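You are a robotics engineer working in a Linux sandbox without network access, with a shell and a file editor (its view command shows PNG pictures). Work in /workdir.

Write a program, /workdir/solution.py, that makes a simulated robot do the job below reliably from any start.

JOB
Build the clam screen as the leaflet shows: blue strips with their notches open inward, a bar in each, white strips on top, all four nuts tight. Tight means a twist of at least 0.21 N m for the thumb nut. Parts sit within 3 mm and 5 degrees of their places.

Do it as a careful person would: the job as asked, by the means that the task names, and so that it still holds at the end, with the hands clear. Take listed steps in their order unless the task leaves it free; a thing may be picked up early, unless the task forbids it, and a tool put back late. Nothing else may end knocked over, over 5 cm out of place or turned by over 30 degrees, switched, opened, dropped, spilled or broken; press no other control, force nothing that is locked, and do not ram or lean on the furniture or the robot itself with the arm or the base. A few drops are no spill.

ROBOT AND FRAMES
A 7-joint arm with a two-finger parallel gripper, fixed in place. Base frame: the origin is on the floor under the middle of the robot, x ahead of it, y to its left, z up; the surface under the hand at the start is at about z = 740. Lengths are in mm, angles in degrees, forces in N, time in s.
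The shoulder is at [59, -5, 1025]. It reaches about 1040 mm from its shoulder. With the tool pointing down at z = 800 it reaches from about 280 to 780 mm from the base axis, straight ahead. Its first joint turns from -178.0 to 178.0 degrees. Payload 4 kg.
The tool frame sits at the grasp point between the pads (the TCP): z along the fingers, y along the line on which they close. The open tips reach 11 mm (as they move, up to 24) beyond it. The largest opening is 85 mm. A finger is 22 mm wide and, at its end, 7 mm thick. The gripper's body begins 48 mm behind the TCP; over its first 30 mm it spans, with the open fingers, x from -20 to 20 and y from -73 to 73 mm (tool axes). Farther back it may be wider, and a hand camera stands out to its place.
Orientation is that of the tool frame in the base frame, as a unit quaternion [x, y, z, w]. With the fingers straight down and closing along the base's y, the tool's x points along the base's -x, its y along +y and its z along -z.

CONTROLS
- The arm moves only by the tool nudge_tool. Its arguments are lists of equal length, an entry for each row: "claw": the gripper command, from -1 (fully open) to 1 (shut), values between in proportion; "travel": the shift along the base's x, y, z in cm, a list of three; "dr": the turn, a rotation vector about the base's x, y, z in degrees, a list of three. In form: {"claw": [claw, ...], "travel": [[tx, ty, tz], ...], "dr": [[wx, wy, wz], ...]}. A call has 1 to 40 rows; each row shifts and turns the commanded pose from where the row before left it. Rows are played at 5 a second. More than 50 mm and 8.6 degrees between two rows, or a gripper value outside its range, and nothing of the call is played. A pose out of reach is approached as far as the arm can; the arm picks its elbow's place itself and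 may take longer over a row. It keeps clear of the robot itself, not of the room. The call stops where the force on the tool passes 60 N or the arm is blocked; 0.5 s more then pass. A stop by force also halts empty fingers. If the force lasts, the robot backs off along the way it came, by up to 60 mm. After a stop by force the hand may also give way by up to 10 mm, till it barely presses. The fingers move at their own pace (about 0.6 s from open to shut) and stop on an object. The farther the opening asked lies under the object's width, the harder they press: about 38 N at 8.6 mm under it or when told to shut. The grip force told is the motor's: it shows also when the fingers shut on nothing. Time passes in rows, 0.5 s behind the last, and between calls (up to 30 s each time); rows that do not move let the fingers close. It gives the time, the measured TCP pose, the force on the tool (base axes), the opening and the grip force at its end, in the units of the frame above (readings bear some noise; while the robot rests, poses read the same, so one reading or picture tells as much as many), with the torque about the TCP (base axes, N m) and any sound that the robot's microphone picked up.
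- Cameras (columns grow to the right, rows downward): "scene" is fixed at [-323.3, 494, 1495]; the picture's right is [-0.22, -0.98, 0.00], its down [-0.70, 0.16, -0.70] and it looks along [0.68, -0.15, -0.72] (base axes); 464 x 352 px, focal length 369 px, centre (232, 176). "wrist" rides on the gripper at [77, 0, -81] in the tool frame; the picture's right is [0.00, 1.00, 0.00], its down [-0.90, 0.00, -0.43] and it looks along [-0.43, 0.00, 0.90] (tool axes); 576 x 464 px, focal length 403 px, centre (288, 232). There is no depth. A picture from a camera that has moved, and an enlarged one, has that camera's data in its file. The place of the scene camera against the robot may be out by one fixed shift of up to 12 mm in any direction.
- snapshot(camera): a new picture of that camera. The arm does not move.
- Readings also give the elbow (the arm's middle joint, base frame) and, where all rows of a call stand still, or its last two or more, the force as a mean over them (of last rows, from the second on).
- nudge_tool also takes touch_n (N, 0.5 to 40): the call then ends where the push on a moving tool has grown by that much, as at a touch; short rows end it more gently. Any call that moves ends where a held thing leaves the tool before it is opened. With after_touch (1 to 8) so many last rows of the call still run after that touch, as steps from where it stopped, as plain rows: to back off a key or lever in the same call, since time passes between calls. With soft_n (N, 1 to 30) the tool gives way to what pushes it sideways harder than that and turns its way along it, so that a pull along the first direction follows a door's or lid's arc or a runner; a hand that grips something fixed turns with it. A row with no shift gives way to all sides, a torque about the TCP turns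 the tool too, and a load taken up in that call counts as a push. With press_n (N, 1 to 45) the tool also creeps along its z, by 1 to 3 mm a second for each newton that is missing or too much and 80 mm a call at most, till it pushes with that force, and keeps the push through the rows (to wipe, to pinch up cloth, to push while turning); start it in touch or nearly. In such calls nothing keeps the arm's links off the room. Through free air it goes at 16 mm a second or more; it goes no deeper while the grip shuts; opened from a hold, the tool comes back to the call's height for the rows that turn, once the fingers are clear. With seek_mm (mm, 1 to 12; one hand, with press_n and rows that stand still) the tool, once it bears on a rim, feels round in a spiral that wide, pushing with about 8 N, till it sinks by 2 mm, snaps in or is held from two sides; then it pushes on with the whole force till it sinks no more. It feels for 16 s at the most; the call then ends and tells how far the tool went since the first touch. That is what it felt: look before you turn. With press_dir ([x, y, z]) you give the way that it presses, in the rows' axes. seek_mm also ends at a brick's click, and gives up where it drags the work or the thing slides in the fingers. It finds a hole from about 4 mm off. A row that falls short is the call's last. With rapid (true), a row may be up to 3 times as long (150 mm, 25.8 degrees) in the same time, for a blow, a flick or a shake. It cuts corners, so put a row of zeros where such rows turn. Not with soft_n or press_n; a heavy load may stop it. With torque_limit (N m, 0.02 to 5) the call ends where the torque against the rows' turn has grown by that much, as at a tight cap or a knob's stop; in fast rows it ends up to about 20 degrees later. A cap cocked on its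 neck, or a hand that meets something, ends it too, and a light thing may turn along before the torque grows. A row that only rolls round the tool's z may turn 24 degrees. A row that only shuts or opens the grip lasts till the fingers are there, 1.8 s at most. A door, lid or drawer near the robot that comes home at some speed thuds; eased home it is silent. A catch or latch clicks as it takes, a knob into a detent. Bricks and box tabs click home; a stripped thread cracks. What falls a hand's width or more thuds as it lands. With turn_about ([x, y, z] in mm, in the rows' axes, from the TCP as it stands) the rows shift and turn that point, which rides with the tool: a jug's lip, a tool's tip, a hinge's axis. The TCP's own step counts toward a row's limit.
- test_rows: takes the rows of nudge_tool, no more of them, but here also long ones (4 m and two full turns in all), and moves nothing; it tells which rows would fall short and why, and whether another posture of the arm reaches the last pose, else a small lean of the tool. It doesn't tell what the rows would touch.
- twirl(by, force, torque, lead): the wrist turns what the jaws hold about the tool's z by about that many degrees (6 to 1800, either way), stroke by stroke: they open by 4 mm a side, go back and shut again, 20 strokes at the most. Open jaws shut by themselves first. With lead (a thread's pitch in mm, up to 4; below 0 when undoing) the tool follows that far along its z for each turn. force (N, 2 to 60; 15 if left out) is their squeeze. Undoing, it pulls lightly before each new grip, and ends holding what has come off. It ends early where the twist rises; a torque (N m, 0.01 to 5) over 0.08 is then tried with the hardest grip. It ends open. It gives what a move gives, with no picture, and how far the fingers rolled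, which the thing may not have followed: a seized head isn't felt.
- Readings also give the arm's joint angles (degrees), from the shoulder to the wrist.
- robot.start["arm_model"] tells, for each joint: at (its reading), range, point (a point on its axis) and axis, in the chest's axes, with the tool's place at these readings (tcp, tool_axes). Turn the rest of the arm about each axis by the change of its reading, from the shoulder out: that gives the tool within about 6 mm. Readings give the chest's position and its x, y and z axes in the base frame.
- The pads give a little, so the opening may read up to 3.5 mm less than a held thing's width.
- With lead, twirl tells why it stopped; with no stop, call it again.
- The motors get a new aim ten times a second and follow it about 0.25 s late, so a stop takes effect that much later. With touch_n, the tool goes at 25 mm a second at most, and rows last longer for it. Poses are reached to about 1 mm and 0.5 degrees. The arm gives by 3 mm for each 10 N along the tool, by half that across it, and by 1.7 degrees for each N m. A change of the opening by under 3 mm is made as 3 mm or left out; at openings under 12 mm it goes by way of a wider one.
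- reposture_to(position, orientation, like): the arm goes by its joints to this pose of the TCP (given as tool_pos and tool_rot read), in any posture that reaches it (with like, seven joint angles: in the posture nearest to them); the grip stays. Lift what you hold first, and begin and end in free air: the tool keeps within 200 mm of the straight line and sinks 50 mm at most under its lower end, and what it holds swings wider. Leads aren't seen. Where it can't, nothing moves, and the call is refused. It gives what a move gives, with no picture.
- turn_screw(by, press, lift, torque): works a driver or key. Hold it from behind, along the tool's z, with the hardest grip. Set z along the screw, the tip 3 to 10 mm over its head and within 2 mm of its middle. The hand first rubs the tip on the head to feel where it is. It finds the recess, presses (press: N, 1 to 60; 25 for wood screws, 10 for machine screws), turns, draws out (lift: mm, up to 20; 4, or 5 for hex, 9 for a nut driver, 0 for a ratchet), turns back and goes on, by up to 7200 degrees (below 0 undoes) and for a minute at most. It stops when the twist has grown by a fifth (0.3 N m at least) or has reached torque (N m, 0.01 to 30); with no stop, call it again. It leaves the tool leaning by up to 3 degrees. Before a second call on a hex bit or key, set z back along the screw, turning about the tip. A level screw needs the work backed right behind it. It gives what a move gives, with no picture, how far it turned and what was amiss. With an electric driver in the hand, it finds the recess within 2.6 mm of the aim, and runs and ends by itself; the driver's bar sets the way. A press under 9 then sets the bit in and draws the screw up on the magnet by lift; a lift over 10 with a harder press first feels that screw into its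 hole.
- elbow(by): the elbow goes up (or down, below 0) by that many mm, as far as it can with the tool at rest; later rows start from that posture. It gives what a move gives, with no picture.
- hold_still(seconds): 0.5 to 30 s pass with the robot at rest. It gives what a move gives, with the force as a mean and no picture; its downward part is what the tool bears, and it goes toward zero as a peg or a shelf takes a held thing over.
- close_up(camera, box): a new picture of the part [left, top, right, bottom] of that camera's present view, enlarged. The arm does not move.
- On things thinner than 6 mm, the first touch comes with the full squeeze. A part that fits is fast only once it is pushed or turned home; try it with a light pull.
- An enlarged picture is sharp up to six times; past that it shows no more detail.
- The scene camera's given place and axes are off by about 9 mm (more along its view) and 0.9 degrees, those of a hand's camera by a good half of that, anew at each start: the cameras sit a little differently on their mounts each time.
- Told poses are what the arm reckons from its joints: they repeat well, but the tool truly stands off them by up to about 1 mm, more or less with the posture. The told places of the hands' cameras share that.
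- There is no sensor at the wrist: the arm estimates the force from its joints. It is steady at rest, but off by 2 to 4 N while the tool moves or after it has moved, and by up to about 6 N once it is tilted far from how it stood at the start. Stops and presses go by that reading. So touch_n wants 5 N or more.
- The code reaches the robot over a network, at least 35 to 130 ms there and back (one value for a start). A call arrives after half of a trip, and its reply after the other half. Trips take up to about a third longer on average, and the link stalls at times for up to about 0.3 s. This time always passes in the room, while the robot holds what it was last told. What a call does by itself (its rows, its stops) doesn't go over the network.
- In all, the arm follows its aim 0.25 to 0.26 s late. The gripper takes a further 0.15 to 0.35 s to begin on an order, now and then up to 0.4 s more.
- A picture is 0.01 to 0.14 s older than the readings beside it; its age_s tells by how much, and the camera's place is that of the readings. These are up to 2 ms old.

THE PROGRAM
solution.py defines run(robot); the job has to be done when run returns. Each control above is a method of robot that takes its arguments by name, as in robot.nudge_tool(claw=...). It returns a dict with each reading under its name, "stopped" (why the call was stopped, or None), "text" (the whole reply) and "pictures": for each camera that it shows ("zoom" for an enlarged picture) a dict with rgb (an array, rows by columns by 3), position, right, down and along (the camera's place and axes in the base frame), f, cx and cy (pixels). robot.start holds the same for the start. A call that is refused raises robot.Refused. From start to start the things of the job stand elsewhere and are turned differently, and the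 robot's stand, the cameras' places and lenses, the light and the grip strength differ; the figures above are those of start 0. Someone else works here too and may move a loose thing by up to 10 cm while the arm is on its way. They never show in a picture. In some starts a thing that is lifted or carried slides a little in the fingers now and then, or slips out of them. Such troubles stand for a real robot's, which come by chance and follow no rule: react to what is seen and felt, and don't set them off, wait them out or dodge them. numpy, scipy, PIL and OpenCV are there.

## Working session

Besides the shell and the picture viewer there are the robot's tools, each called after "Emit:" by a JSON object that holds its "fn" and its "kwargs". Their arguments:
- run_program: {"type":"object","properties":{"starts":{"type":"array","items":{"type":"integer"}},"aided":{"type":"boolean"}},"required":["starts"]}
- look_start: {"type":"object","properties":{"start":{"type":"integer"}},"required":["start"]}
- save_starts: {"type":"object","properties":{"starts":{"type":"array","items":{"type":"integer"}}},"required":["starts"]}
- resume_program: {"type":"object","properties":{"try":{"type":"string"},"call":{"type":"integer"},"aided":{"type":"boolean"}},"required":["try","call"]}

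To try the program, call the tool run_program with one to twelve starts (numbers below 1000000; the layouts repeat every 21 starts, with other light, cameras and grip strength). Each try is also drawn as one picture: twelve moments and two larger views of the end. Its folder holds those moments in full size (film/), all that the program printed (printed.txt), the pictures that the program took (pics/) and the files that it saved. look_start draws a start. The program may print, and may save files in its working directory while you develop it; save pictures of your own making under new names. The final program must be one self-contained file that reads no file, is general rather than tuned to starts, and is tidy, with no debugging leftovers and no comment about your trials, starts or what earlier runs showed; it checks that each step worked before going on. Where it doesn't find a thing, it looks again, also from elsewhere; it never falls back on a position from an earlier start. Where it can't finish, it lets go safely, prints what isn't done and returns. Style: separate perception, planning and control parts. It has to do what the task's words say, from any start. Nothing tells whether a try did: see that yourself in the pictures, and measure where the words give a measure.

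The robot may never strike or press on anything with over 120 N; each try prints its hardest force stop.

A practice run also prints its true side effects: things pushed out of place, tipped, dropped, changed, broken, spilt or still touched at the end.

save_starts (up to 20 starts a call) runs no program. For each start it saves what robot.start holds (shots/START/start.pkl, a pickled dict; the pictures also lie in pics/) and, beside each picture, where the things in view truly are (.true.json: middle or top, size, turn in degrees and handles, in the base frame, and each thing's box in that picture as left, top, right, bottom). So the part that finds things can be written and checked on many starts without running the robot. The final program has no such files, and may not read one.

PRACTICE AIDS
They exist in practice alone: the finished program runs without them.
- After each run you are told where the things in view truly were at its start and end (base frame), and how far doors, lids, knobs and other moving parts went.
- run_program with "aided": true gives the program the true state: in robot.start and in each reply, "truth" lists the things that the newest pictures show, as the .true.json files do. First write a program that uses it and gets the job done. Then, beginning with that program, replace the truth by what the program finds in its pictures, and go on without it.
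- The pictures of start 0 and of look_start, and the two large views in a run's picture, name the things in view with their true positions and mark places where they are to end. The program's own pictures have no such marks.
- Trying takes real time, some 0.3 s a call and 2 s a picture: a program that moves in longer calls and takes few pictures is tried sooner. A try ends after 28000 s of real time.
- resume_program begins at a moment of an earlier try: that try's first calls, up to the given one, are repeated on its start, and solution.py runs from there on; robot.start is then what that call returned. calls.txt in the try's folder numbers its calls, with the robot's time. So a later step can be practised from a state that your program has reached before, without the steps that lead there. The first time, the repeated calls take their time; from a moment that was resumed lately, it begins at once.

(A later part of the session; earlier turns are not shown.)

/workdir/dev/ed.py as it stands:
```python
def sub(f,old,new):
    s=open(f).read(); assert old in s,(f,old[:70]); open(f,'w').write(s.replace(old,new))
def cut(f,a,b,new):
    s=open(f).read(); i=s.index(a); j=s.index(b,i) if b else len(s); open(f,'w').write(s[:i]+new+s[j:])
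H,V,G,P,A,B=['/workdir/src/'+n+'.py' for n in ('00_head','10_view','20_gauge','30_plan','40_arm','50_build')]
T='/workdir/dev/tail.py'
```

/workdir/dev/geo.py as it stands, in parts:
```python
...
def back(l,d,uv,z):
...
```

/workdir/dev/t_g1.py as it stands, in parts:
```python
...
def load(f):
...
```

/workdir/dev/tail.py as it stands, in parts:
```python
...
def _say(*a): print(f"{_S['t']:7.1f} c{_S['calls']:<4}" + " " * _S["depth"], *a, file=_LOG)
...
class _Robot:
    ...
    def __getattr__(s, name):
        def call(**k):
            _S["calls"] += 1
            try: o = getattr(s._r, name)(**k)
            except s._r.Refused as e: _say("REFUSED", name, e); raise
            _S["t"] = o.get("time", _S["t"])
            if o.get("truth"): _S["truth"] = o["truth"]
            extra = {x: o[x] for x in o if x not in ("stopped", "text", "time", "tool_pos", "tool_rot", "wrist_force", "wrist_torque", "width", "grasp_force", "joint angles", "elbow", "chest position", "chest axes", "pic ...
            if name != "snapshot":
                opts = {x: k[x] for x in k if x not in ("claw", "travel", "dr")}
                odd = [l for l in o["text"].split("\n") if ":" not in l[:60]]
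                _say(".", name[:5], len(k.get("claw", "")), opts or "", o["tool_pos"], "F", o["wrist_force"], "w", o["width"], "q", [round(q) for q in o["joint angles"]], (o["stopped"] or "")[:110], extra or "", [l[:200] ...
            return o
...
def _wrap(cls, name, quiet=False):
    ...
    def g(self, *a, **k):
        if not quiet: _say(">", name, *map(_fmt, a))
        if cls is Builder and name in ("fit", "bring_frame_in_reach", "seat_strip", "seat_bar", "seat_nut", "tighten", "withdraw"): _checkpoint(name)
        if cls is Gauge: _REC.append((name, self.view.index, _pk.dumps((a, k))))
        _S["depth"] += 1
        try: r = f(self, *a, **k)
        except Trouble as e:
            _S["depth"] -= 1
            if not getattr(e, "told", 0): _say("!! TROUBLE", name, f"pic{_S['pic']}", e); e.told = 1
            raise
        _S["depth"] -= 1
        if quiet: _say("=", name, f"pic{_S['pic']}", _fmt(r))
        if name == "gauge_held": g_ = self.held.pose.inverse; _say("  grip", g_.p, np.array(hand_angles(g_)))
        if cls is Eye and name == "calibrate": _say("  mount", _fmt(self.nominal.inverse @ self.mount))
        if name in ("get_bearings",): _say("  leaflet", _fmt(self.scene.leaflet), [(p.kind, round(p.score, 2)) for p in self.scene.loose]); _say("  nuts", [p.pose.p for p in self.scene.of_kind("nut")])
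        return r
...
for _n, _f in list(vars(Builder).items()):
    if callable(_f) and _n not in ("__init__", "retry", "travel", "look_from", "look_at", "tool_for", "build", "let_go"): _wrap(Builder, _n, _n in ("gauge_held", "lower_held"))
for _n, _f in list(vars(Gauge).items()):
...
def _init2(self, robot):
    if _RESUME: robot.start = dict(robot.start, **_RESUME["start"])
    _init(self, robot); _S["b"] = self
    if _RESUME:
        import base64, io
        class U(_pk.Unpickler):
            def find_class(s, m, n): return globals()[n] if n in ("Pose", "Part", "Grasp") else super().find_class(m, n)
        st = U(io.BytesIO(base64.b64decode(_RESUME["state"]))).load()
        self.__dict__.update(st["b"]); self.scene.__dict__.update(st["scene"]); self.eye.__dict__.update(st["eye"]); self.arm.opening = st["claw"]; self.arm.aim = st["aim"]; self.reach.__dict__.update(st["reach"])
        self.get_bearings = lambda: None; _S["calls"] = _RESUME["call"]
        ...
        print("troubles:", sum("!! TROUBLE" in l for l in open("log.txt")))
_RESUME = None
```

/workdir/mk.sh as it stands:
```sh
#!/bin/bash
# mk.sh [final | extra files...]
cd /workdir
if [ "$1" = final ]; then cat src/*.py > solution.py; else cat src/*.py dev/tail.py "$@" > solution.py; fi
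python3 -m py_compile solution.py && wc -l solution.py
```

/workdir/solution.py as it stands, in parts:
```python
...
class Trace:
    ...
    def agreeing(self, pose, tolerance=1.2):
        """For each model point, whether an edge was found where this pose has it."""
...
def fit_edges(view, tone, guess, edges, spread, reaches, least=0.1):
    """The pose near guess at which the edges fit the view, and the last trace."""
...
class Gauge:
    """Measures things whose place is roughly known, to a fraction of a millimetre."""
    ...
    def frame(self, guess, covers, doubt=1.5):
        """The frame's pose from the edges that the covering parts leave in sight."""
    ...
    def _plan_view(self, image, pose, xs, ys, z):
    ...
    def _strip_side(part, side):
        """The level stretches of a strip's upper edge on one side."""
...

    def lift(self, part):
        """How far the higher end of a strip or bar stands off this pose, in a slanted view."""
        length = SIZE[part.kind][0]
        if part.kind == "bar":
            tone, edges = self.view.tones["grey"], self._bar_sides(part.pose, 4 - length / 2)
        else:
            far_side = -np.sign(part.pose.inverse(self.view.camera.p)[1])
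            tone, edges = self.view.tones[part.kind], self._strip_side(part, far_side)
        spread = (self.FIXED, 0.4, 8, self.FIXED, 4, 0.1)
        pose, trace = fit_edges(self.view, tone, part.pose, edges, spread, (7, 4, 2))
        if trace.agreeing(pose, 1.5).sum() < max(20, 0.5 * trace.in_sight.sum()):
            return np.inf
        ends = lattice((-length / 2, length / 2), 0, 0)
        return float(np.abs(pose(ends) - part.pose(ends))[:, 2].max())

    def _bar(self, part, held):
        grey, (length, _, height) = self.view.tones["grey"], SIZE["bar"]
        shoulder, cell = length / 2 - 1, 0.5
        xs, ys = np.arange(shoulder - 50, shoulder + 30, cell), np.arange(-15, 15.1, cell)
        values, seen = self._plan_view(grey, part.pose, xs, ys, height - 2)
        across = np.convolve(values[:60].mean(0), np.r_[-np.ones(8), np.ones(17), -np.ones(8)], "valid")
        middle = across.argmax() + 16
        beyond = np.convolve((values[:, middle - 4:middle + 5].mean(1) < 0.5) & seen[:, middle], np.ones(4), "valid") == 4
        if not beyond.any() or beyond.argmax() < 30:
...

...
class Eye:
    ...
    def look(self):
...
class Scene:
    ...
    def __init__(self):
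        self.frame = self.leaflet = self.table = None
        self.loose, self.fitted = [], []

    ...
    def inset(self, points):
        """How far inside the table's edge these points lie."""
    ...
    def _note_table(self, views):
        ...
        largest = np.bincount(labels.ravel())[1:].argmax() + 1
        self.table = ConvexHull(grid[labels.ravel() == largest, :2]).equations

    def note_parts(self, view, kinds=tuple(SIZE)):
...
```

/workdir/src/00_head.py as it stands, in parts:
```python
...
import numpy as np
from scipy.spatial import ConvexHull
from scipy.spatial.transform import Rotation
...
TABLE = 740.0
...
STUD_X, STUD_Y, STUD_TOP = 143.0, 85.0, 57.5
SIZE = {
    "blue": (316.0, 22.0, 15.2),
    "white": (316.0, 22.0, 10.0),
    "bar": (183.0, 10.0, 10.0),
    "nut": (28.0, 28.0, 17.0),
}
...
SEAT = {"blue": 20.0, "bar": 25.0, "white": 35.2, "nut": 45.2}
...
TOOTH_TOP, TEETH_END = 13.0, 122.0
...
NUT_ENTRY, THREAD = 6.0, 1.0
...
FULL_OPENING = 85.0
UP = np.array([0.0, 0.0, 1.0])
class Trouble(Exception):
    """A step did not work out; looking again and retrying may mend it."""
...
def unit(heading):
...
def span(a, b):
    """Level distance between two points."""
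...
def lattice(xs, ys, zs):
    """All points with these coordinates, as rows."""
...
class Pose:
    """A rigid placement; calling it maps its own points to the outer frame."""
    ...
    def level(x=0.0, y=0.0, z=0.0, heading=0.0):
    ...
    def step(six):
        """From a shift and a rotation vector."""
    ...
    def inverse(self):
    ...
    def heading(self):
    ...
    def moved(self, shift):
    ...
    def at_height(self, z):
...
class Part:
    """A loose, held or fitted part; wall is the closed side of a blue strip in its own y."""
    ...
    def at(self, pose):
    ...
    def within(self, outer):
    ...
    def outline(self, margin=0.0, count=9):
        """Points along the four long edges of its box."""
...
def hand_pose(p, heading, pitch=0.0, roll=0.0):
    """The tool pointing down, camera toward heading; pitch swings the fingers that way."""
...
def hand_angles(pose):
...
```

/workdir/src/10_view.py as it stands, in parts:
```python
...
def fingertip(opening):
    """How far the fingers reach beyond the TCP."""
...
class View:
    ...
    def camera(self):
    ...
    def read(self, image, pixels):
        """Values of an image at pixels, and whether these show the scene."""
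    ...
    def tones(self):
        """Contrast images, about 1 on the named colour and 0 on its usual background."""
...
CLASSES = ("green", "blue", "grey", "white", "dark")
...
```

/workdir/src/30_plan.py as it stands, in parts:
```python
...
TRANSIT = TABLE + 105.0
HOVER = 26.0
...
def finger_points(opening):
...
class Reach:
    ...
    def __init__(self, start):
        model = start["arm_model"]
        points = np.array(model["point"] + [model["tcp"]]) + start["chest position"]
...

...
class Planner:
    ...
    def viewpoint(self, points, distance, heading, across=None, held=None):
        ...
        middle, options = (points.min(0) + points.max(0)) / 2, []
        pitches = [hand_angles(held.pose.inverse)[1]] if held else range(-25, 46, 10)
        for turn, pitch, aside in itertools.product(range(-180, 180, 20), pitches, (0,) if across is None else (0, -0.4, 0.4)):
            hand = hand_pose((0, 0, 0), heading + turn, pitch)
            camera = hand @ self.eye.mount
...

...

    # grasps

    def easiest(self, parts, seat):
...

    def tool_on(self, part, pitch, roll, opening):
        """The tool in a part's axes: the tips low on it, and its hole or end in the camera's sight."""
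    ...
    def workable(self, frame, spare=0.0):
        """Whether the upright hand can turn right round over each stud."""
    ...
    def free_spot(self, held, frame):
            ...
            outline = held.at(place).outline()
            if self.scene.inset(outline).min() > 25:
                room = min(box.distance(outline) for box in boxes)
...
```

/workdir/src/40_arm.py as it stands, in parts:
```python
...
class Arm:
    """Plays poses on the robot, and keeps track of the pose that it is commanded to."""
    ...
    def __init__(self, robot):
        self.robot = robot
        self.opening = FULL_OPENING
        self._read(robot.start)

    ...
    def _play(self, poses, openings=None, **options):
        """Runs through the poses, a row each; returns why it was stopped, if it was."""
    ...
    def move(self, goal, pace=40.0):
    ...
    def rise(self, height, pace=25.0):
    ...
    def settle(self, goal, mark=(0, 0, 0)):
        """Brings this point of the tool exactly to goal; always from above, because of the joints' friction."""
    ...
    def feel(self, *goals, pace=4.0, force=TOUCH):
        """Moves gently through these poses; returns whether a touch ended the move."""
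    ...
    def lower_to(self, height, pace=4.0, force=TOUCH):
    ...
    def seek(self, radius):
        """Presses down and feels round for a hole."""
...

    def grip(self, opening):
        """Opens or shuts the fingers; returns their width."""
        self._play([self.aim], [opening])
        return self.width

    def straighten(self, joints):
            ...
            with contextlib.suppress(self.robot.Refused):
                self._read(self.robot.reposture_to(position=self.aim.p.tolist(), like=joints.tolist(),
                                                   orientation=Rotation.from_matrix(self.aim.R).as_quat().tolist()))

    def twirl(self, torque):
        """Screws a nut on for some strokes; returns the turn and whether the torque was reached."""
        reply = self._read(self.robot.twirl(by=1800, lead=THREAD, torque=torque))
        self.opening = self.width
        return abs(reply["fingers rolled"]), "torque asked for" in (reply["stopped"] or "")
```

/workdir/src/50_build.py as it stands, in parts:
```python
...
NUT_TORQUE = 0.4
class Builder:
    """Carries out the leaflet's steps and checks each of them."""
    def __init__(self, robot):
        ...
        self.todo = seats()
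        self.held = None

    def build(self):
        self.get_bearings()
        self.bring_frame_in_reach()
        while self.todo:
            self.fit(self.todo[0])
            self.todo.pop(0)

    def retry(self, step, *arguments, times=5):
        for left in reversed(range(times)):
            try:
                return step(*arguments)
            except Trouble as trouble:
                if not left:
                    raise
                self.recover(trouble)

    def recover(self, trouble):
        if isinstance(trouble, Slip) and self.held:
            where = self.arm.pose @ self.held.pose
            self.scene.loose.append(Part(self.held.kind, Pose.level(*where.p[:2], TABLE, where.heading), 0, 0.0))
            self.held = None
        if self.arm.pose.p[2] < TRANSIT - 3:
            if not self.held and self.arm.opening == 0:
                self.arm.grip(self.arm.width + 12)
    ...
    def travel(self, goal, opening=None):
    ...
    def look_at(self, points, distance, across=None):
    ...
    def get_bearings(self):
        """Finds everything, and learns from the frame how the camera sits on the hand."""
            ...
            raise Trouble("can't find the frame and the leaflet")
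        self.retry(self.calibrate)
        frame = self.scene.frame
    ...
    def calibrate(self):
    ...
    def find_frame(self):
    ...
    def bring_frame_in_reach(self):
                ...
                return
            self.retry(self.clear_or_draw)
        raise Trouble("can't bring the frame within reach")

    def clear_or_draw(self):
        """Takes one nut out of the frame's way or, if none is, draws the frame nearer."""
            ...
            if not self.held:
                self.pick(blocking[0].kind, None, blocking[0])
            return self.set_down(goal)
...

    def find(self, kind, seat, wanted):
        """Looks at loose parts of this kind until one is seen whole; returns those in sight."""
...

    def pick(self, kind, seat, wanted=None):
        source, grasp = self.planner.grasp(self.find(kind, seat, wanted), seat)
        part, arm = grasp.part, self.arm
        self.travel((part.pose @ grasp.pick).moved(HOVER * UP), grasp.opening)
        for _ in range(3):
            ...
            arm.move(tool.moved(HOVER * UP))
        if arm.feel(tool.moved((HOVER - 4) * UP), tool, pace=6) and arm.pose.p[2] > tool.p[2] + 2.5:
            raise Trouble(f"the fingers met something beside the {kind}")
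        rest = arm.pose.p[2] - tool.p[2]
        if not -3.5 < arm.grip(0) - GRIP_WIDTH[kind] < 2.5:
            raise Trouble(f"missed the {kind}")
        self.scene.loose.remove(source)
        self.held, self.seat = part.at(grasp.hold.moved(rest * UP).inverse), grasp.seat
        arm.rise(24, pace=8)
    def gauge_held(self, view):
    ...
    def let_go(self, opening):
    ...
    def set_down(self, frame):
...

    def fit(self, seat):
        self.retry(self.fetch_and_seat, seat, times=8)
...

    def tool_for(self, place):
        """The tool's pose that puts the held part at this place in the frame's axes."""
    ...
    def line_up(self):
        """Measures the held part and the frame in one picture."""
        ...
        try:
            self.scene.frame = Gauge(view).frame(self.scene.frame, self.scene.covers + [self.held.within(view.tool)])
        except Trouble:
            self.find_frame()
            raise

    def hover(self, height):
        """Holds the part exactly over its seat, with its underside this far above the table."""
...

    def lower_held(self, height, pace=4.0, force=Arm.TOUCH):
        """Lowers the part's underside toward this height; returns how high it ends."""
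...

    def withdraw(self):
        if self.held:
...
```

```bash
cd /workdir && cat > /tmp/e.py <<'E'
exec(open('/workdir/dev/ed.py').read())
# ---- gauges
cut(G,'    def lift(self, part):','    def _bar(self, part, held):','''    def strip_lift(self, part):
        """How far the higher end of a strip stands off this pose, in a slanted view; None if it isn't there."""
        far_side = -np.sign(part.pose.inverse(self.view.camera.p)[1])
        spread = (self.FIXED, 0.4, 8, self.FIXED, 4, 0.1)
        pose, trace = fit_edges(self.view, self.view.tones[part.kind], part.pose, self._strip_side(part, far_side),
                                spread, (16, 7, 4, 2))
        if trace.agreeing(pose, 1.5).sum() < max(20, 0.5 * trace.in_sight.sum()):
            return None
        ends = lattice((-STUD_X, STUD_X), 0, 0)
        return float(np.abs(pose(ends) - part.pose(ends))[:, 2].max())

    def wall_beyond(self, bar):
        """How much blue wall shows beyond the worse end of a bar, from above; None if the bar isn't there.

        A bar that rests on a wall instead of in the notch hides it.
        """
        half, cell, classes = SIZE["bar"][0] / 2, 0.25, self.view.classes
        body, _ = self._plan_view(classes, bar.pose, np.arange(6 - half, half - 6), np.arange(-3, 3.1, 0.5), 5.0)
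        if body[..., CLASSES.index("grey")].mean() < 0.5:
            return None
        walls = [self._plan_view(classes, bar.pose, end * (half + np.arange(-5, 9, cell)), np.arange(-6, 6.1, 0.5),
                                 TOOTH_TOP + SEAT["blue"] - SEAT["bar"])[0] for end in (-1, 1)]
        return float(min(wall[..., CLASSES.index("blue")].sum(0).min() for wall in walls) * cell)

''')
sub(G,'''        self.frame = self.leaflet = self.table = None
''','''        self.frame = self.leaflet = self.table = self.bare = None
''')
sub(G,'''        self.table = ConvexHull(grid[labels.ravel() == largest, :2]).equations
''','''        bare = grid[labels.ravel() == largest, :2]
        self.table, self.bare = ConvexHull(bare).equations, KDTree(bare)

    def is_bare(self, points):
        """Whether the table was seen to be bare at these places."""
        return bool(self.bare.query(points[:, :2])[0].max() < 8)
''')
sub(H,'import ConvexHull','import ConvexHull, KDTree')
# ---- planner
sub(P,'''        pitches = [hand_angles(held.pose.inverse)[1]] if held else range(-25, 46, 10)
        for turn, pitch, aside in itertools.product(range(-180, 180, 20), pitches, (0,) if across is None else (0, -0.4, 0.4)):
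''','''        asides = (0,) if across is None else (0, -0.4, 0.4)
        for turn, pitch, aside in itertools.product(range(-180, 180, 20), range(-25, 46, 10), asides):
''')
sub(P,'if self.scene.inset(outline).min() > 25:','if self.scene.is_bare(held.at(place).outline(15, 21)):')
# ---- arm
sub(A,'''    def grip(self, opening):''','''    def jiggle(self, shifts):
        """Presses down lightly while the hand sways through these level shifts and back."""
        self._play([self.aim.moved(shift) for shift in shifts] + [self.aim] * 2, press_n=8, press_dir=[0, 0, -1])
        self.aim = self.pose

    def grip(self, opening):''')
# ---- builder
sub(B,'''        self.held = None

    def build(self):
        self.get_bearings()
        self.bring_frame_in_reach()
        while self.todo:
            self.fit(self.todo[0])
            self.todo.pop(0)

    def retry(self, step, *arguments, times=5):
        for left in reversed(range(times)):
            try:
                return step(*arguments)
            except Trouble as trouble:
                if not left:
                    raise
                self.recover(trouble)

    def recover(self, trouble):
        if isinstance(trouble, Slip) and self.held:
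            where = self.arm.pose @ self.held.pose
            self.scene.loose.append(Part(self.held.kind, Pose.level(*where.p[:2], TABLE, where.heading), 0, 0.0))
            self.held = None
''','''        self.held = None      # the part in the fingers, in the tool's axes
        self.seat = None      # its seat, turned the way that it goes in
        self.placed = False   # whether a part has been left on the seat that is next to do

    def build(self):
        self.get_bearings()
        while self.todo:
            self.retry(self.fit, 9)
            self.scene.fitted.append(self.todo.pop(0))
            self.placed = False

    def retry(self, step, times):
        for attempt in range(times):
            try:
                return step(attempt)
            except Trouble as trouble:
                self.recover(trouble)
                if attempt == times - 1:
                    raise

    def recover(self, trouble):
        """Takes note of a lost part and brings the hand up into free air."""
        if isinstance(trouble, Slip) and self.held:
            where = self.arm.pose @ self.held.pose
            self.placed = span(where.p, self.scene.frame(self.todo[0].pose.p)) < 10
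            if not self.placed:
                self.scene.loose.append(Part(self.held.kind, Pose.level(*where.p[:2], TABLE, where.heading), 0, 0.0))
            self.held = None
''')
sub(B,'self.retry(self.calibrate)','self.retry(lambda _: self.calibrate(), 4)')
sub(B,'''            self.retry(self.clear_or_draw)
''','''            self.clear_or_draw()
''')
sub(B,'''                self.pick(blocking[0].kind, None, blocking[0])''','''                self.pick(self.find(blocking[0].kind, None, blocking[0]), None)''')
sub(B,'def find(self, kind, seat, wanted):','def find(self, kind, seat, wanted=None):')
sub(B,'''    def pick(self, kind, seat, wanted=None):
        source, grasp = self.planner.grasp(self.find(kind, seat, wanted), seat)
        part, arm = grasp.part, self.arm
''','''    def pick(self, parts, seat):
        """Takes the easiest of these parts, in a way that suits the seat."""
        source, grasp = self.planner.grasp(parts, seat)
        part, kind, arm = grasp.part, source.kind, self.arm
''')
sub(B,'''        if arm.feel(tool.moved((HOVER - 4) * UP), tool, pace=6) and arm.pose.p[2] > tool.p[2] + 2.5:
            raise Trouble(f"the fingers met something beside the {kind}")
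        rest = arm.pose.p[2] - tool.p[2]
''','''        arm.feel(tool.moved((HOVER - 4) * UP), tool, pace=6)
        rest = arm.pose.p[2] - tool.p[2]
        if rest > 3 and grasp.pick(finger_points(grasp.opening))[:, 2].min() + rest > 3.5:
            raise Trouble(f"the fingers met something beside the {kind}")
        if rest > 2:
            arm.move(arm.aim.at_height(arm.pose.p[2]))
''')
sub(B,'''        self.scene.loose.remove(source)
''','''        self.scene.loose = [other for other in self.scene.loose if other is not source]
''')
cut(B,'    def fit(self, seat):','    def tool_for','''    def fit(self, attempt):
        """Fills the next seat. Further attempts look for the frame anew, and some take a fresh grip."""
        seat = self.todo[0]
        if attempt:
            self.find_frame()
        if self.held and (attempt % 3 == 2 or not self.planner.workable(self.scene.frame)):
            self.set_down(self.scene.frame)
        self.bring_frame_in_reach()
        insert, finish = {"bar": (self.seat_bar, self.check_bar), "nut": (self.seat_nut, self.tighten)}.get(
            seat.kind, (self.seat_strip, self.check_strip))
        if not self.placed:
            if not self.held:
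                self.pick(self.find(seat.kind, seat), seat)
            self.line_up()
            insert()
            self.placed = True
        finish(seat)

''')
sub(B,'''        try:
            self.scene.frame = Gauge(view).frame(self.scene.frame, self.scene.covers + [self.held.within(view.tool)])
        except Trouble:
            self.find_frame()
            raise
''','''        self.scene.frame = Gauge(view).frame(self.scene.frame, self.scene.covers + [self.held.within(view.tool)])
''')
cut(B,'    def lower_held(self','    def withdraw','''    def underside(self):
        """How high the held part is above the table."""
        return (self.arm.pose @ self.held.pose).p[2] - TABLE

    def lower_held(self, height, pace=4.0, force=Arm.TOUCH):
        self.arm.lower_to(self.arm.pose.p[2] + height - self.underside(), pace, force)

    def seat_strip(self):
        seat, holes = self.seat, lattice((-STUD_X, STUD_X), 0, 0)
        self.hover(STUD_TOP + 4)
        self.lower_held(STUD_TOP - 8, pace=2)
        self.gauge_held(view := self.eye.look())
        if self.held.within(view.tool).pose(holes)[:, 2].max() > TABLE + STUD_TOP - 2.5:
            raise Trouble("the strip didn't pass over both studs")
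        self.lower_held(SEAT[seat.kind] - 1, force=10)
        for radius in (0.9, 1.3, 1.7):
            if self.underside() > SEAT[seat.kind] + 2.5:
                self.arm.jiggle(radius * unit(np.arange(0.0, 720.0, 45.0)))
        if seat.kind == "blue":
            self.arm.feel(self.arm.aim.moved(self.scene.frame.R[:, 1] * np.sign(seat.pose.p[1]) * 1.2), pace=0.6)
        self.let_go(36)

    def seat_bar(self):
        self.hover(SEAT["bar"] + 14)
        self.lower_held(SEAT["bar"] - 3, pace=3)
        if self.underside() > SEAT["bar"] + 2.2:
            self.arm.jiggle(np.outer((0, 0, 1, 2, 3, 3, 2, 1, 0, -1, -2, -3, -3, -2, -1), self.scene.frame.R[:, 1]))
        if self.underside() > SEAT["bar"] + 3:
            raise Trouble("the bar didn't drop into its notches")
        self.let_go(22)

    def seat_nut(self):
        self.hover(STUD_TOP + 4)
        entered = STUD_TOP - NUT_ENTRY + 2.5
        self.lower_held(STUD_TOP - NUT_ENTRY - 3, pace=2)
        if self.underside() > entered:
            self.arm.seek(3)
        if self.underside() > entered:
            raise Trouble("the nut didn't find the stud")
        self.let_go(44)
        self.arm.rise(HOVER)

    # checking and finishing parts

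    def missing(self, seat):
        """Notes that the seat is empty after all, and that its part may lie nearby."""
        self.placed = False
        self.scene.loose.append(Part(seat.kind, (self.scene.frame @ seat.pose).at_height(TABLE), 0, 0.0))
        return Trouble(f"the {seat.kind} part isn't on its seat")

    def inspect(self, seat, distance, slanted):
        """Looks at a seat; returns a gauge for the picture, and the part as it should lie."""
        part = seat.within(self.scene.frame)
        view = self.look_at(part.outline(8), distance, across=part.pose.R[:, 1] if slanted else None)
        self.scene.frame = Gauge(view).frame(self.scene.frame, self.scene.covers + [part])
        return Gauge(view), seat.within(self.scene.frame)

    def check_strip(self, seat):
        gauge, strip = self.inspect(seat, 240, slanted=True)
        lift = gauge.strip_lift(strip)
        if lift is None:
            raise self.missing(seat)
        if lift > 3.5:
            for x in (0, 22 - STUD_X, STUD_X - 22):
                self.touch_top(strip.pose((x, 0, SIZE[seat.kind][2])), strip.pose.heading, 14)
            raise Trouble(f"the {seat.kind} strip binds on the studs")

    def check_bar(self, seat):
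        gauge, bar = self.inspect(seat, 200, slanted=False)
        wall = gauge.wall_beyond(bar)
        if wall is None:
            raise self.missing(seat)
        if wall < 1.8:
            self.pick([bar.at(bar.pose.moved(4 * UP))], seat)
            self.placed = False
            raise Trouble("the bar rests on a wall")

    def touch_top(self, point, heading, force=Arm.TOUCH):
        """Presses the shut fingers down onto a point; returns how far above it they stop."""
        tool = self.planner.upright(point + fingertip(0) * UP, heading)
        self.travel(tool.at_height(TRANSIT), 0)
        self.arm.lower_to(tool.p[2] - 5, force=force)
        return self.arm.pose.p[2] - tool.p[2]

    def tighten(self, seat):
        nut = seat.within(self.scene.frame)
        nut = nut.at(Pose.level(*nut.pose.p, self.arm.pose.heading))
        grip = self.planner.tool_on(nut, 0, 0, 44)
        self.arm.move((nut.pose @ grip).moved(HOVER * UP))
        try:
            tool = Gauge(self.eye.look()).part(nut, held=False) @ grip
        except Trouble:
            raise self.missing(seat) from None
        self.arm.settle(tool.moved(16 * UP))
        self.arm.lower_to(tool.p[2])
        if self.arm.pose.p[2] > tool.p[2] + 3:
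            raise Trouble("the fingers met something beside the nut")
        if not any(self.arm.twirl(NUT_TORQUE) for _ in range(6)):
            raise Trouble("the nut doesn't get tight")
        self.arm.rise(HOVER + 6)
        top = np.r_[tool.p[:2], TABLE + SEAT["nut"] + SIZE["nut"][2]]
        if self.touch_top(top, self.arm.pose.heading) > 2.5:
            raise Trouble("the nut has stuck before reaching the strip")

''')
sub(A,'''        """Screws a nut on for some strokes; returns the turn and whether the torque was reached."""''','''        """Screws a nut on for some strokes; returns whether the torque was reached."""''')
sub(A,'return abs(reply["fingers rolled"]), "torque asked for"','return "torque asked for"')
sub(P,'''    # grasps
''','''    def upright(self, point, heading):
        """The easier of the two upright tool poses at this point that lie along heading."""
        return min((hand_pose(point, heading + turn) for turn in (0, 180)), key=self.reach.effort)

    # grasps
''')
sub(T,'("gauge_held", "lower_held")','("gauge_held", "underside")')
sub(T,'("fit", "bring_frame_in_reach", "seat_strip"','("fit", "seat_strip"')
sub(T,'"tool_for", "build", "let_go")','"tool_for", "build", "let_go", "lower_held", "bring_frame_in_reach", "missing", "inspect")')
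E
python3 /tmp/e.py && ./mk.sh && grep -n "holding" src/40_arm.py
```

```text
1678 solution.py
26:        holding = self.opening == openings[-1] == 0 and self.width > 5
33:            if holding and (self.width < 5 or "left" in (stopped or "")):
```

```bash
cd /workdir && cat > /tmp/e.py <<'E'
exec(open('/workdir/dev/ed.py').read())
sub(A,'''        self.opening = FULL_OPENING
        self._read''','''        self.opening, self.holding = FULL_OPENING, False
        self._read''')
sub(A,'''        holding = self.opening == openings[-1] == 0 and self.width > 5
''','''        self.holding &= openings[-1] == 0
''')
sub(A,'''            if holding and (self.width < 5 or "left" in (stopped or "")):
''','''            if self.holding and (self.width < 5 or "left" in (stopped or "")):
                self.holding = False
''')
sub(A,'''        self._play([self.aim], [opening])
''','''        self._play([self.aim], [opening])
        self.holding = opening == 0 and self.width > 5
''')
sub(B,'if not self.held and self.arm.opening == 0:','if self.arm.holding and not self.held:')
sub(B,'''        nut = nut.at(Pose.level(*nut.pose.p, self.arm.pose.heading))
        grip = self.planner.tool_on(nut, 0, 0, 44)
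        self.arm.move((nut.pose @ grip).moved(HOVER * UP))
''','''        nut = nut.at(Pose.level(*nut.pose.p, self.arm.pose.heading))
        grip = self.planner.tool_on(nut, 0, 0, 44)
        self.travel((nut.pose @ grip).at_height(TRANSIT), 44)
''')
sub(B,'''        self.let_go(44)
        self.arm.rise(HOVER)
''','''        self.let_go(44)
''')
sub(T,'self.arm.opening = st["claw"];','self.arm.opening = st["claw"]; self.arm.holding = bool(self.held);')
E
python3 /tmp/e.py
cat > dev/res.py <<'E'
# res.py run [name nth] : lists checkpoints or writes /tmp/resume.py
import sys,pickle,glob,base64,numpy as np
d=glob.glob(f'/workdir/runs/{sys.argv[1]}*')[0]; L=pickle.load(open(d+'/log.pkl','rb'))['check']
if len(sys.argv)<3: print([(n,c) for n,c,_ in L]); sys.exit()
n,c,b=[x for x in L if x[0]==sys.argv[2]][int(sys.argv[3])]
S=pickle.load(open(sorted(glob.glob('/workdir/shots/*/start.pkl'))[0],'rb'))
w={k:np.array(v).tolist() for k,v in S['pictures']['wrist'].items() if k in('position','right','down','along')}
open('/tmp/resume.py','w').write('_RESUME = '+repr(dict(start=dict(arm_model=S['arm_model'],pictures=dict(wrist=w)),state=base64.b64encode(b).decode(),call=c))+'\n')
print(d,'call',c)
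E
python3 dev/res.py 013_start0; python3 dev/res.py 013_start0 seat_bar 0; head -c 600 /tmp/resume.py; echo; grep -n '^ *\(9[0-9]\|1[0-9][0-9]\) ' runs/013_start0/calls.txt | head -3; grep -B3 -A3 -m1 '> seat_bar' runs/013_start0/log.txt | cut -c1-150; head -12 runs/013_start0/calls.txt; head -12 runs/013_start0/log.txt | cut -c1-150
```

```text
[('bring_frame_in_reach', 38), ('fit', 38), ('seat_strip', 47), ('fit', 57), ('seat_strip', 66), ('seat_strip', 86), ('seat_strip', 94), ('fit', 104), ('seat_bar', 113), ('fit', 119), ('seat_bar', 128), ('fit', 133), ('seat_bar', 142), ('fit', 147), ('seat_bar', 156), ('fit', 161), ('seat_bar', 170), ('seat_bar', 185), ('seat_bar', 191), ('seat_bar', 197), ('seat_bar', 204), ('seat_bar', 211), ('seat_bar', 217), ('seat_bar', 222), ('withdraw', 225)]
/workdir/runs/013_start0 call 113
_RESUME = {'start': {'arm_model': {'at': [-15.31, 22.13, -50.18, 90.4, 17.43, 75.59, 142.89], 'range': [[-175.0, 175.0], [-126.0, 126.0], [-175.0, 175.0], [2.0, 145.0], [-175.0, 175.0], [-117.0, 117.0], [-175.0, 175.0]], 'point': [[60.0, 0.0, -128.4], [58.6, -5.2, 0.0], [133.3, -32.3, 194.9], [206.5, -48.1, 391.6], [364.2, 79.0, 341.8], [445.9, 141.1, 315.6], [446.1, 141.2, 148.1]], 'axis': [[0.0, 0.0, 1.0], [0.264, 0.9645, 0.0], [-0.3634, 0.0995, -0.9263], [-0.5171, 0.8055, 0.2894], [-0.7724, -0.5848, 0.2477], [-0.6039, 0.7971, -0.001], [-0.0016, 0.0, 1.0]], 'slides': [False, False, False, Fa
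90:90 171.9 s snapshot
91:91 173.4 s nudge_tool
92:92 175.2 s nudge_tool
  212.5 c113     = gauge_held pic38 None
  212.5 c113       grip [25.24  0.48 24.7 ] [ 0.12 -0.   -0.  ]
  212.5 c113     = frame pic38 [422.51 322.87 740.   133.17   0.     0.  ]
  212.5 c113    > seat_bar
  212.5 c113     > hover 39.00
  214.2 c114      . nudge 5  [514.2, 261.5, 803.0] F [-0.2, 2.3, -0.9] w 10.0 q [52, 49, 39, 90, -36, 54, 42]   
  216.3 c115      . nudge 6 {'touch_n': 8.0} [514.7, 261.4, 790.1] F [-1.5, 2.7, -0.3] w 10.0 q [52, 50, 39, 90, -38, 53, 43] stopped in row 6: the fo
1 5.7 s nudge_tool
2 5.8 s snapshot
3 8.2 s nudge_tool
4 10.5 s reposture_to
5 10.6 s snapshot
6 13.0 s nudge_tool
7 13.0 s snapshot
8 15.4 s nudge_tool
9 15.5 s snapshot
10 17.9 s nudge_tool
11 17.9 s snapshot
12 20.3 s nudge_tool
    0.0 c0    > get_bearings
    0.0 c0     > survey 0
    5.7 c1      . nudge 22  [1.7, 556.9, 1290.5] F [-1.2, 1.1, 1.2] w 85.2 q [68, 17, -46, 55, 19, 78, -10]   
    5.7 c2      REFUSED reposture_to it found no way there; nothing moved
    8.2 c4      . nudge 9  [270.1, 519.1, 1290.8] F [-2.1, 0.0, 0.7] w 85.2 q [46, 16, -35, 55, 14, 78, -8]   
   10.5 c5      . repos 0 {'position': [269.9457846190375, 519.1860709901807, 1290.24], 'like': [68.0, 12.753490730027123, 0.0, 56.48344020840014, 1.5
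   13.0 c7      . nudge 9  [489.6, 359.3, 1289.2] F [-2.1, 0.6, 1.3] w 85.2 q [46, 13, 9, 57, -4, 77, 3]   
   15.4 c9      . nudge 9  [608.0, 116.3, 1289.5] F [-1.3, 0.5, -0.3] w 85.2 q [25, 13, 19, 57, -7, 77, 4]   
   17.9 c11     . nudge 9  [597.9, -155.2, 1289.8] F [-0.1, 0.6, 1.7] w 85.2 q [6, 13, 32, 58, -12, 77, 7]   
   20.3 c13     . nudge 9  [463.4, -389.2, 1289.5] F [0.6, 2.0, 1.4] w 85.2 q [-17, 14, 42, 58, -16, 78, 10]   
   23.0 c14     . repos 0 {'position': [463.07120173275126, -389.06608121992696, 1289.85], 'like': [-44.00000000000001, 12.753490730027123, 0.0, 56.48
   24.9 c16     . nudge 6  [407.7, -292.2, 1199.9] F [-0.5, 1.8, 2.0] w 85.2 q [-40, 14, 1, 62, -1, 96, 1]   
```

```bash
cd /workdir && python3 - <<'E'
exec(open('/workdir/dev/ed.py').read())
sub(T,'except s._r.Refused as e: _say(','except s._r.Refused as e: _S["calls"] -= 1; _say(')
E
awk '/c113/{exit} /REFUSED/{n++} END{print n}' runs/013_start0/log.txt; sed -n 110,114p runs/013_start0/calls.txt
cat > /tmp/x2.py <<'E'
_plan = [(3, 0), (0, 1), (-3, 0), (0, 1), (-2.6, 1), (2.6, 1)]
_hover = Builder.hover; _jig = Arm.jiggle
def _hover2(self, h):
    off, jig = _plan.pop(0) if _plan else (0, 1)
    _say("EXPERIMENT", off, jig)
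    s = self.seat; self.seat = s.at(s.pose @ Pose((off, 0, 0))); _hover(self, h); self.seat = s
    _S["nojig"] = not jig
Builder.hover = _hover2
def _seat_bar(self):
    self.hover(SEAT["bar"] + 14)
    self.lower_held(SEAT["bar"] - 3, pace=3)
    if self.underside() > SEAT["bar"] + 2.2 and not _S["nojig"]:
        self.arm.jiggle(np.outer((0, 0, 1, 2, 3, 3, 2, 1, 0, -1, -2, -3, -3, -2, -1), self.scene.frame.R[:, 1]))
    self.underside()
    self.let_go(22)
Builder.seat_bar = _seat_bar
_b = Builder.build
def _build(self):
    self.todo = self.todo[:4]; _b(self)
Builder.build = _build
E
./mk.sh /tmp/resume.py /tmp/x2.py
```

```text
1
110 208.7 s nudge_tool
111 212.5 s nudge_tool
112 212.6 s snapshot
113 214.2 s nudge_tool
114 216.3 s nudge_tool
1700 solution.py
```

Emit:
{"fn": "resume_program", "kwargs": {"try": "013_start0", "call": 112}}

```text
start 0: the program crashed; ended at 211 s after 0 calls; force stops 0; side effects: screen bar7 is still touched; picture: runs/014_start0/film.png
truly, at the start (base frame, mm): screen frame middle [434.0, 371.0, 769.0], turned -48.0 degrees; steel bar middle [112.0, 705.0, 750.0], turned -34.0 degrees; steel bar middle [135.0, 685.0, 750.0], turned -34.0 degrees; steel bar middle [161.0, 669.0, 750.0], turned -34.0 degrees; steel bar middle [187.0, 656.0, 750.0], turned -34.0 degrees; steel bar middle [213.0, 639.0, 750.0], turned -34.0 degrees; steel bar middle [236.0, 620.0, 750.0], turned -34.0 degrees; steel bar middle [259.0, 601.0, 750.0], turned -34.0 degrees; steel bar middle [285.0, 585.0, 750.0], turned -34.0 degrees; notched strip middle [618.0, 240.0, 748.0], turned 43.0 degrees; clamp strip middle [831.0, 216.0, 745.0], turned -130.0 degrees; notched strip middle [660.0, 154.0, 748.0], turned 51.0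 degrees; clamp strip middle [760.0, -23.0, 745.0], turned 24.0 degrees; thumb nut middle [297.0, 253.0, 748.0], turned -73.0 degrees; thumb nut middle [352.0, 211.0, 748.0], turned 87.0 degrees; thumb nut middle [147.0, 496.0, 748.0], turned -32.0 degrees
truly, at the end (base frame, mm): screen frame middle [438.0, 373.0, 769.0], turned -47.0 degrees; steel bar middle [113.0, 704.0, 750.0], turned -34.0 degrees; steel bar middle [136.0, 685.0, 750.0], turned -34.0 degrees; steel bar middle [162.0, 669.0, 750.0], turned -34.0 degrees; steel bar middle [189.0, 655.0, 750.0], turned -34.0 degrees; steel bar middle [214.0, 639.0, 750.0], turned -34.0 degrees; steel bar middle [237.0, 619.0, 750.0], turned -34.0 degrees; steel bar middle [260.0, 601.0, 750.0], turned -34.0 degrees; steel bar middle [514.0, 259.0, 815.0], turned -47.0 degrees; notched strip middle [376.0, 315.0, 768.0], turned 133.0 degrees; clamp strip middle [831.0, 216.0, 745.0], turned -130.0 degrees; notched strip middle [660.0, 154.0, 748.0], turned 51.0 degrees; clamp strip middle [760.0, -23.0, 745.0], turned 24.0 degrees; thumb nut middle [297.0, 253.0, 748.0], turned -73.0 degrees; thumb nut middle [352.0, 211.0, 748.0], turned 87.0 degrees; thumb nut middle [147.0, 496.0, 748.0], turned -32.0 degrees
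troubles: 0
Traceback (most recent call last):
  File "solution.py", line 1674, in run
    try: _run(_Robot(robot))
         ~~~~^^^^^^^^^^^^^^^
  File "solution.py", line 1583, in run
    builder.build()
    ~~~~~~~~~~~~~^^
  File "solution.py", line 1699, in _build
    self.todo = self.todo[:4]; _b(self)
                               ~~^^^^^^
  File "solution.py", line 1260, in build
    self.retry(self.fit, 9)
    ~~~~~~~~~~^^^^^^^^^^^^^
  File "solution.py", line 1267, in retry
    return step(attempt)
  File "solution.py", line 1627, in g
    if cls is Builder and name in ("fit", "seat_strip", "seat_bar", "seat_nut", "tighten", "withdraw"): _checkpoint(name)
                                                                                                        ~~~~~~~~~~~^^^^^^
  File "solution.py", line 1645, in _checkpoint
    _CHECK.append((name, _S["calls"], _pk.dumps(dict(b={k: v for k, v in b.__dict__.items() if k not in ("arm", "eye", "scene", "reach", "planner")}, scene=b.scene.__dict__, eye={k: v for k, v in b.eye.__dict__.items() if k not in ("robot", "arm")}, claw=b.arm.opening, aim=b.arm.aim, reach=b.reach.__dict__))))
                                      ~~~~~~~~~^^^^^^^^^^^^^^^^^^^^^^^^^^^^^^^^^^^^^^^^^^^^^^^^^^^^^^^^^^^^^^^^^^^^^^^^^^^^^^^^^^^^^^^^^^^^^^^^^^^^^^^^^^^^^^^^^^^^^^^^^^^^^^^^^^^^^^^^^^^^^^^^^^^^^^^^^^^^^^^^^^^^^^^^^^^^^^^^^^^^^^^^^^^^^^^^^^^^^^^^^^^^^^^^^^^^^^^^^^^^^^^^^^^^^^^^^^^^^^^^^^^^^^^^^^^^^^^^^^^^^^
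AttributeError: Can't get local object '_init2.<locals>.<lambda>'
```

```bash
cd /workdir && python3 - <<'E'
exec(open('/workdir/dev/ed.py').read())
sub(T,'if k not in ("arm", "eye", "scene", "reach", "planner")','if k not in ("arm", "eye", "scene", "reach", "planner", "get_bearings")')
E
./mk.sh /tmp/resume.py /tmp/x2.py
```

```text
1700 solution.py
```

Emit:
{"fn": "resume_program", "kwargs": {"try": "013_start0", "call": 112}}

```text
start 0: the program ran to its end; ended at 293 s after 56 calls; force stops 0; side effects: none; picture: runs/015_start0/film.png
truly, at the start (base frame, mm): screen frame middle [434.0, 371.0, 769.0], turned -48.0 degrees; steel bar middle [112.0, 705.0, 750.0], turned -34.0 degrees; steel bar middle [135.0, 685.0, 750.0], turned -34.0 degrees; steel bar middle [161.0, 669.0, 750.0], turned -34.0 degrees; steel bar middle [187.0, 656.0, 750.0], turned -34.0 degrees; steel bar middle [213.0, 639.0, 750.0], turned -34.0 degrees; steel bar middle [236.0, 620.0, 750.0], turned -34.0 degrees; steel bar middle [259.0, 601.0, 750.0], turned -34.0 degrees; steel bar middle [285.0, 585.0, 750.0], turned -34.0 degrees; notched strip middle [618.0, 240.0, 748.0], turned 43.0 degrees; clamp strip middle [831.0, 216.0, 745.0], turned -130.0 degrees; notched strip middle [660.0, 154.0, 748.0], turned 51.0 degrees; clamp strip middle [760.0, -23.0, 745.0], turned 24.0 degrees; thumb nut middle [297.0, 253.0, 748.0], turned -73.0 degrees; thumb nut middle [352.0, 211.0, 748.0], turned 87.0 degrees; thumb nut middle [147.0, 496.0, 748.0], turned -32.0 degrees
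truly, at the end (base frame, mm): screen frame middle [438.0, 373.0, 769.0], turned -47.0 degrees; steel bar middle [113.0, 704.0, 750.0], turned -34.0 degrees; steel bar middle [136.0, 685.0, 750.0], turned -34.0 degrees; steel bar middle [162.0, 669.0, 750.0], turned -34.0 degrees; steel bar middle [189.0, 655.0, 750.0], turned -34.0 degrees; steel bar middle [214.0, 639.0, 750.0], turned -34.0 degrees; steel bar middle [237.0, 619.0, 750.0], turned -34.0 degrees; steel bar middle [260.0, 601.0, 750.0], turned -34.0 degrees; steel bar middle [512.0, 294.0, 768.0], turned -47.0 degrees; notched strip middle [376.0, 314.0, 768.0], turned 133.0 degrees; clamp strip middle [831.0, 216.0, 745.0], turned -130.0 degrees; notched strip middle [660.0, 154.0, 748.0], turned 51.0 degrees; clamp strip middle [760.0, -23.0, 745.0], turned 24.0 degrees; thumb nut middle [297.0, 253.0, 748.0], turned -73.0 degrees; thumb nut middle [352.0, 211.0, 748.0], turned 87.0 degrees; thumb nut middle [147.0, 496.0, 748.0], turned -32.0 degrees
Not finished: the arm was stopped: stopped in row 3: the held thing left the tool; the commanded pose is now the measured one. Still to fit: bar, bar, bar, bar.
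troubles: 5
```

```bash
cd /workdir; grep -E 'EXPERI|underside|wall_beyond|TROUBLE|press_n|= frame|Error' runs/015*/log.txt | sed -e 's/  */ /g' | cut -c1-170
```

```text
 212.8 c115 !! TROUBLE frame pic1 the frame is not where it was
 219.7 c122 = frame pic4 [437.56 373.43 740. 133.45 0. 0. ]
 222.9 c124 = frame pic5 [438.05 373.6 740. 133.47 0. 0. ]
 222.9 c124 EXPERIMENT 3 0
 227.7 c127 = underside pic5 38.46
 229.7 c128 = underside pic5 23.38
 229.7 c128 = underside pic5 23.38
 234.4 c131 = frame pic6 [438. 373.63 740. 133.48 0. 0. ]
 234.4 c131 = wall_beyond pic6 0.00
 242.1 c137 !! TROUBLE pick pic8 missed the bar
 249.2 c141 = frame pic9 [437.98 373.17 740. 133.4 0. 0. ]
 252.6 c143 = frame pic10 [438.07 373.43 740. 133.44 0. 0. ]
 252.6 c143 = wall_beyond pic10 0.00
 261.8 c150 !! TROUBLE check_bar pic12 the bar rests on a wall
 265.9 c153 = frame pic13 [437.96 372.99 740. 133.43 0. 0. ]
 268.7 c155 = frame pic14 [438.26 373.32 740. 133.42 0. 0. ]
 268.7 c155 EXPERIMENT 0 1
 270.4 c156 = underside pic14 39.10
 272.4 c157 = underside pic14 29.10
 276.4 c158 . nudge 17 {'press_n': 8, 'press_dir': [0, 0, -1]} [536.4, 318.1, 790.7] F [0.1, 4.6, 6.8] w 10.0 q [29, 51, -9, 77, 8, 52, 5] 
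 276.4 c158 = underside pic14 28.94
 281.6 c161 = frame pic15 [438.34 373.53 740. 133.42 0. 0. ]
 281.6 c161 = wall_beyond pic15 0.00
 289.3 c167 !! TROUBLE pick pic17 missed the bar
 290.2 c168 !! TROUBLE recover pic17 the arm was stopped: stopped in row 3: the held thing left the tool; the commanded pose is now the measured one
```

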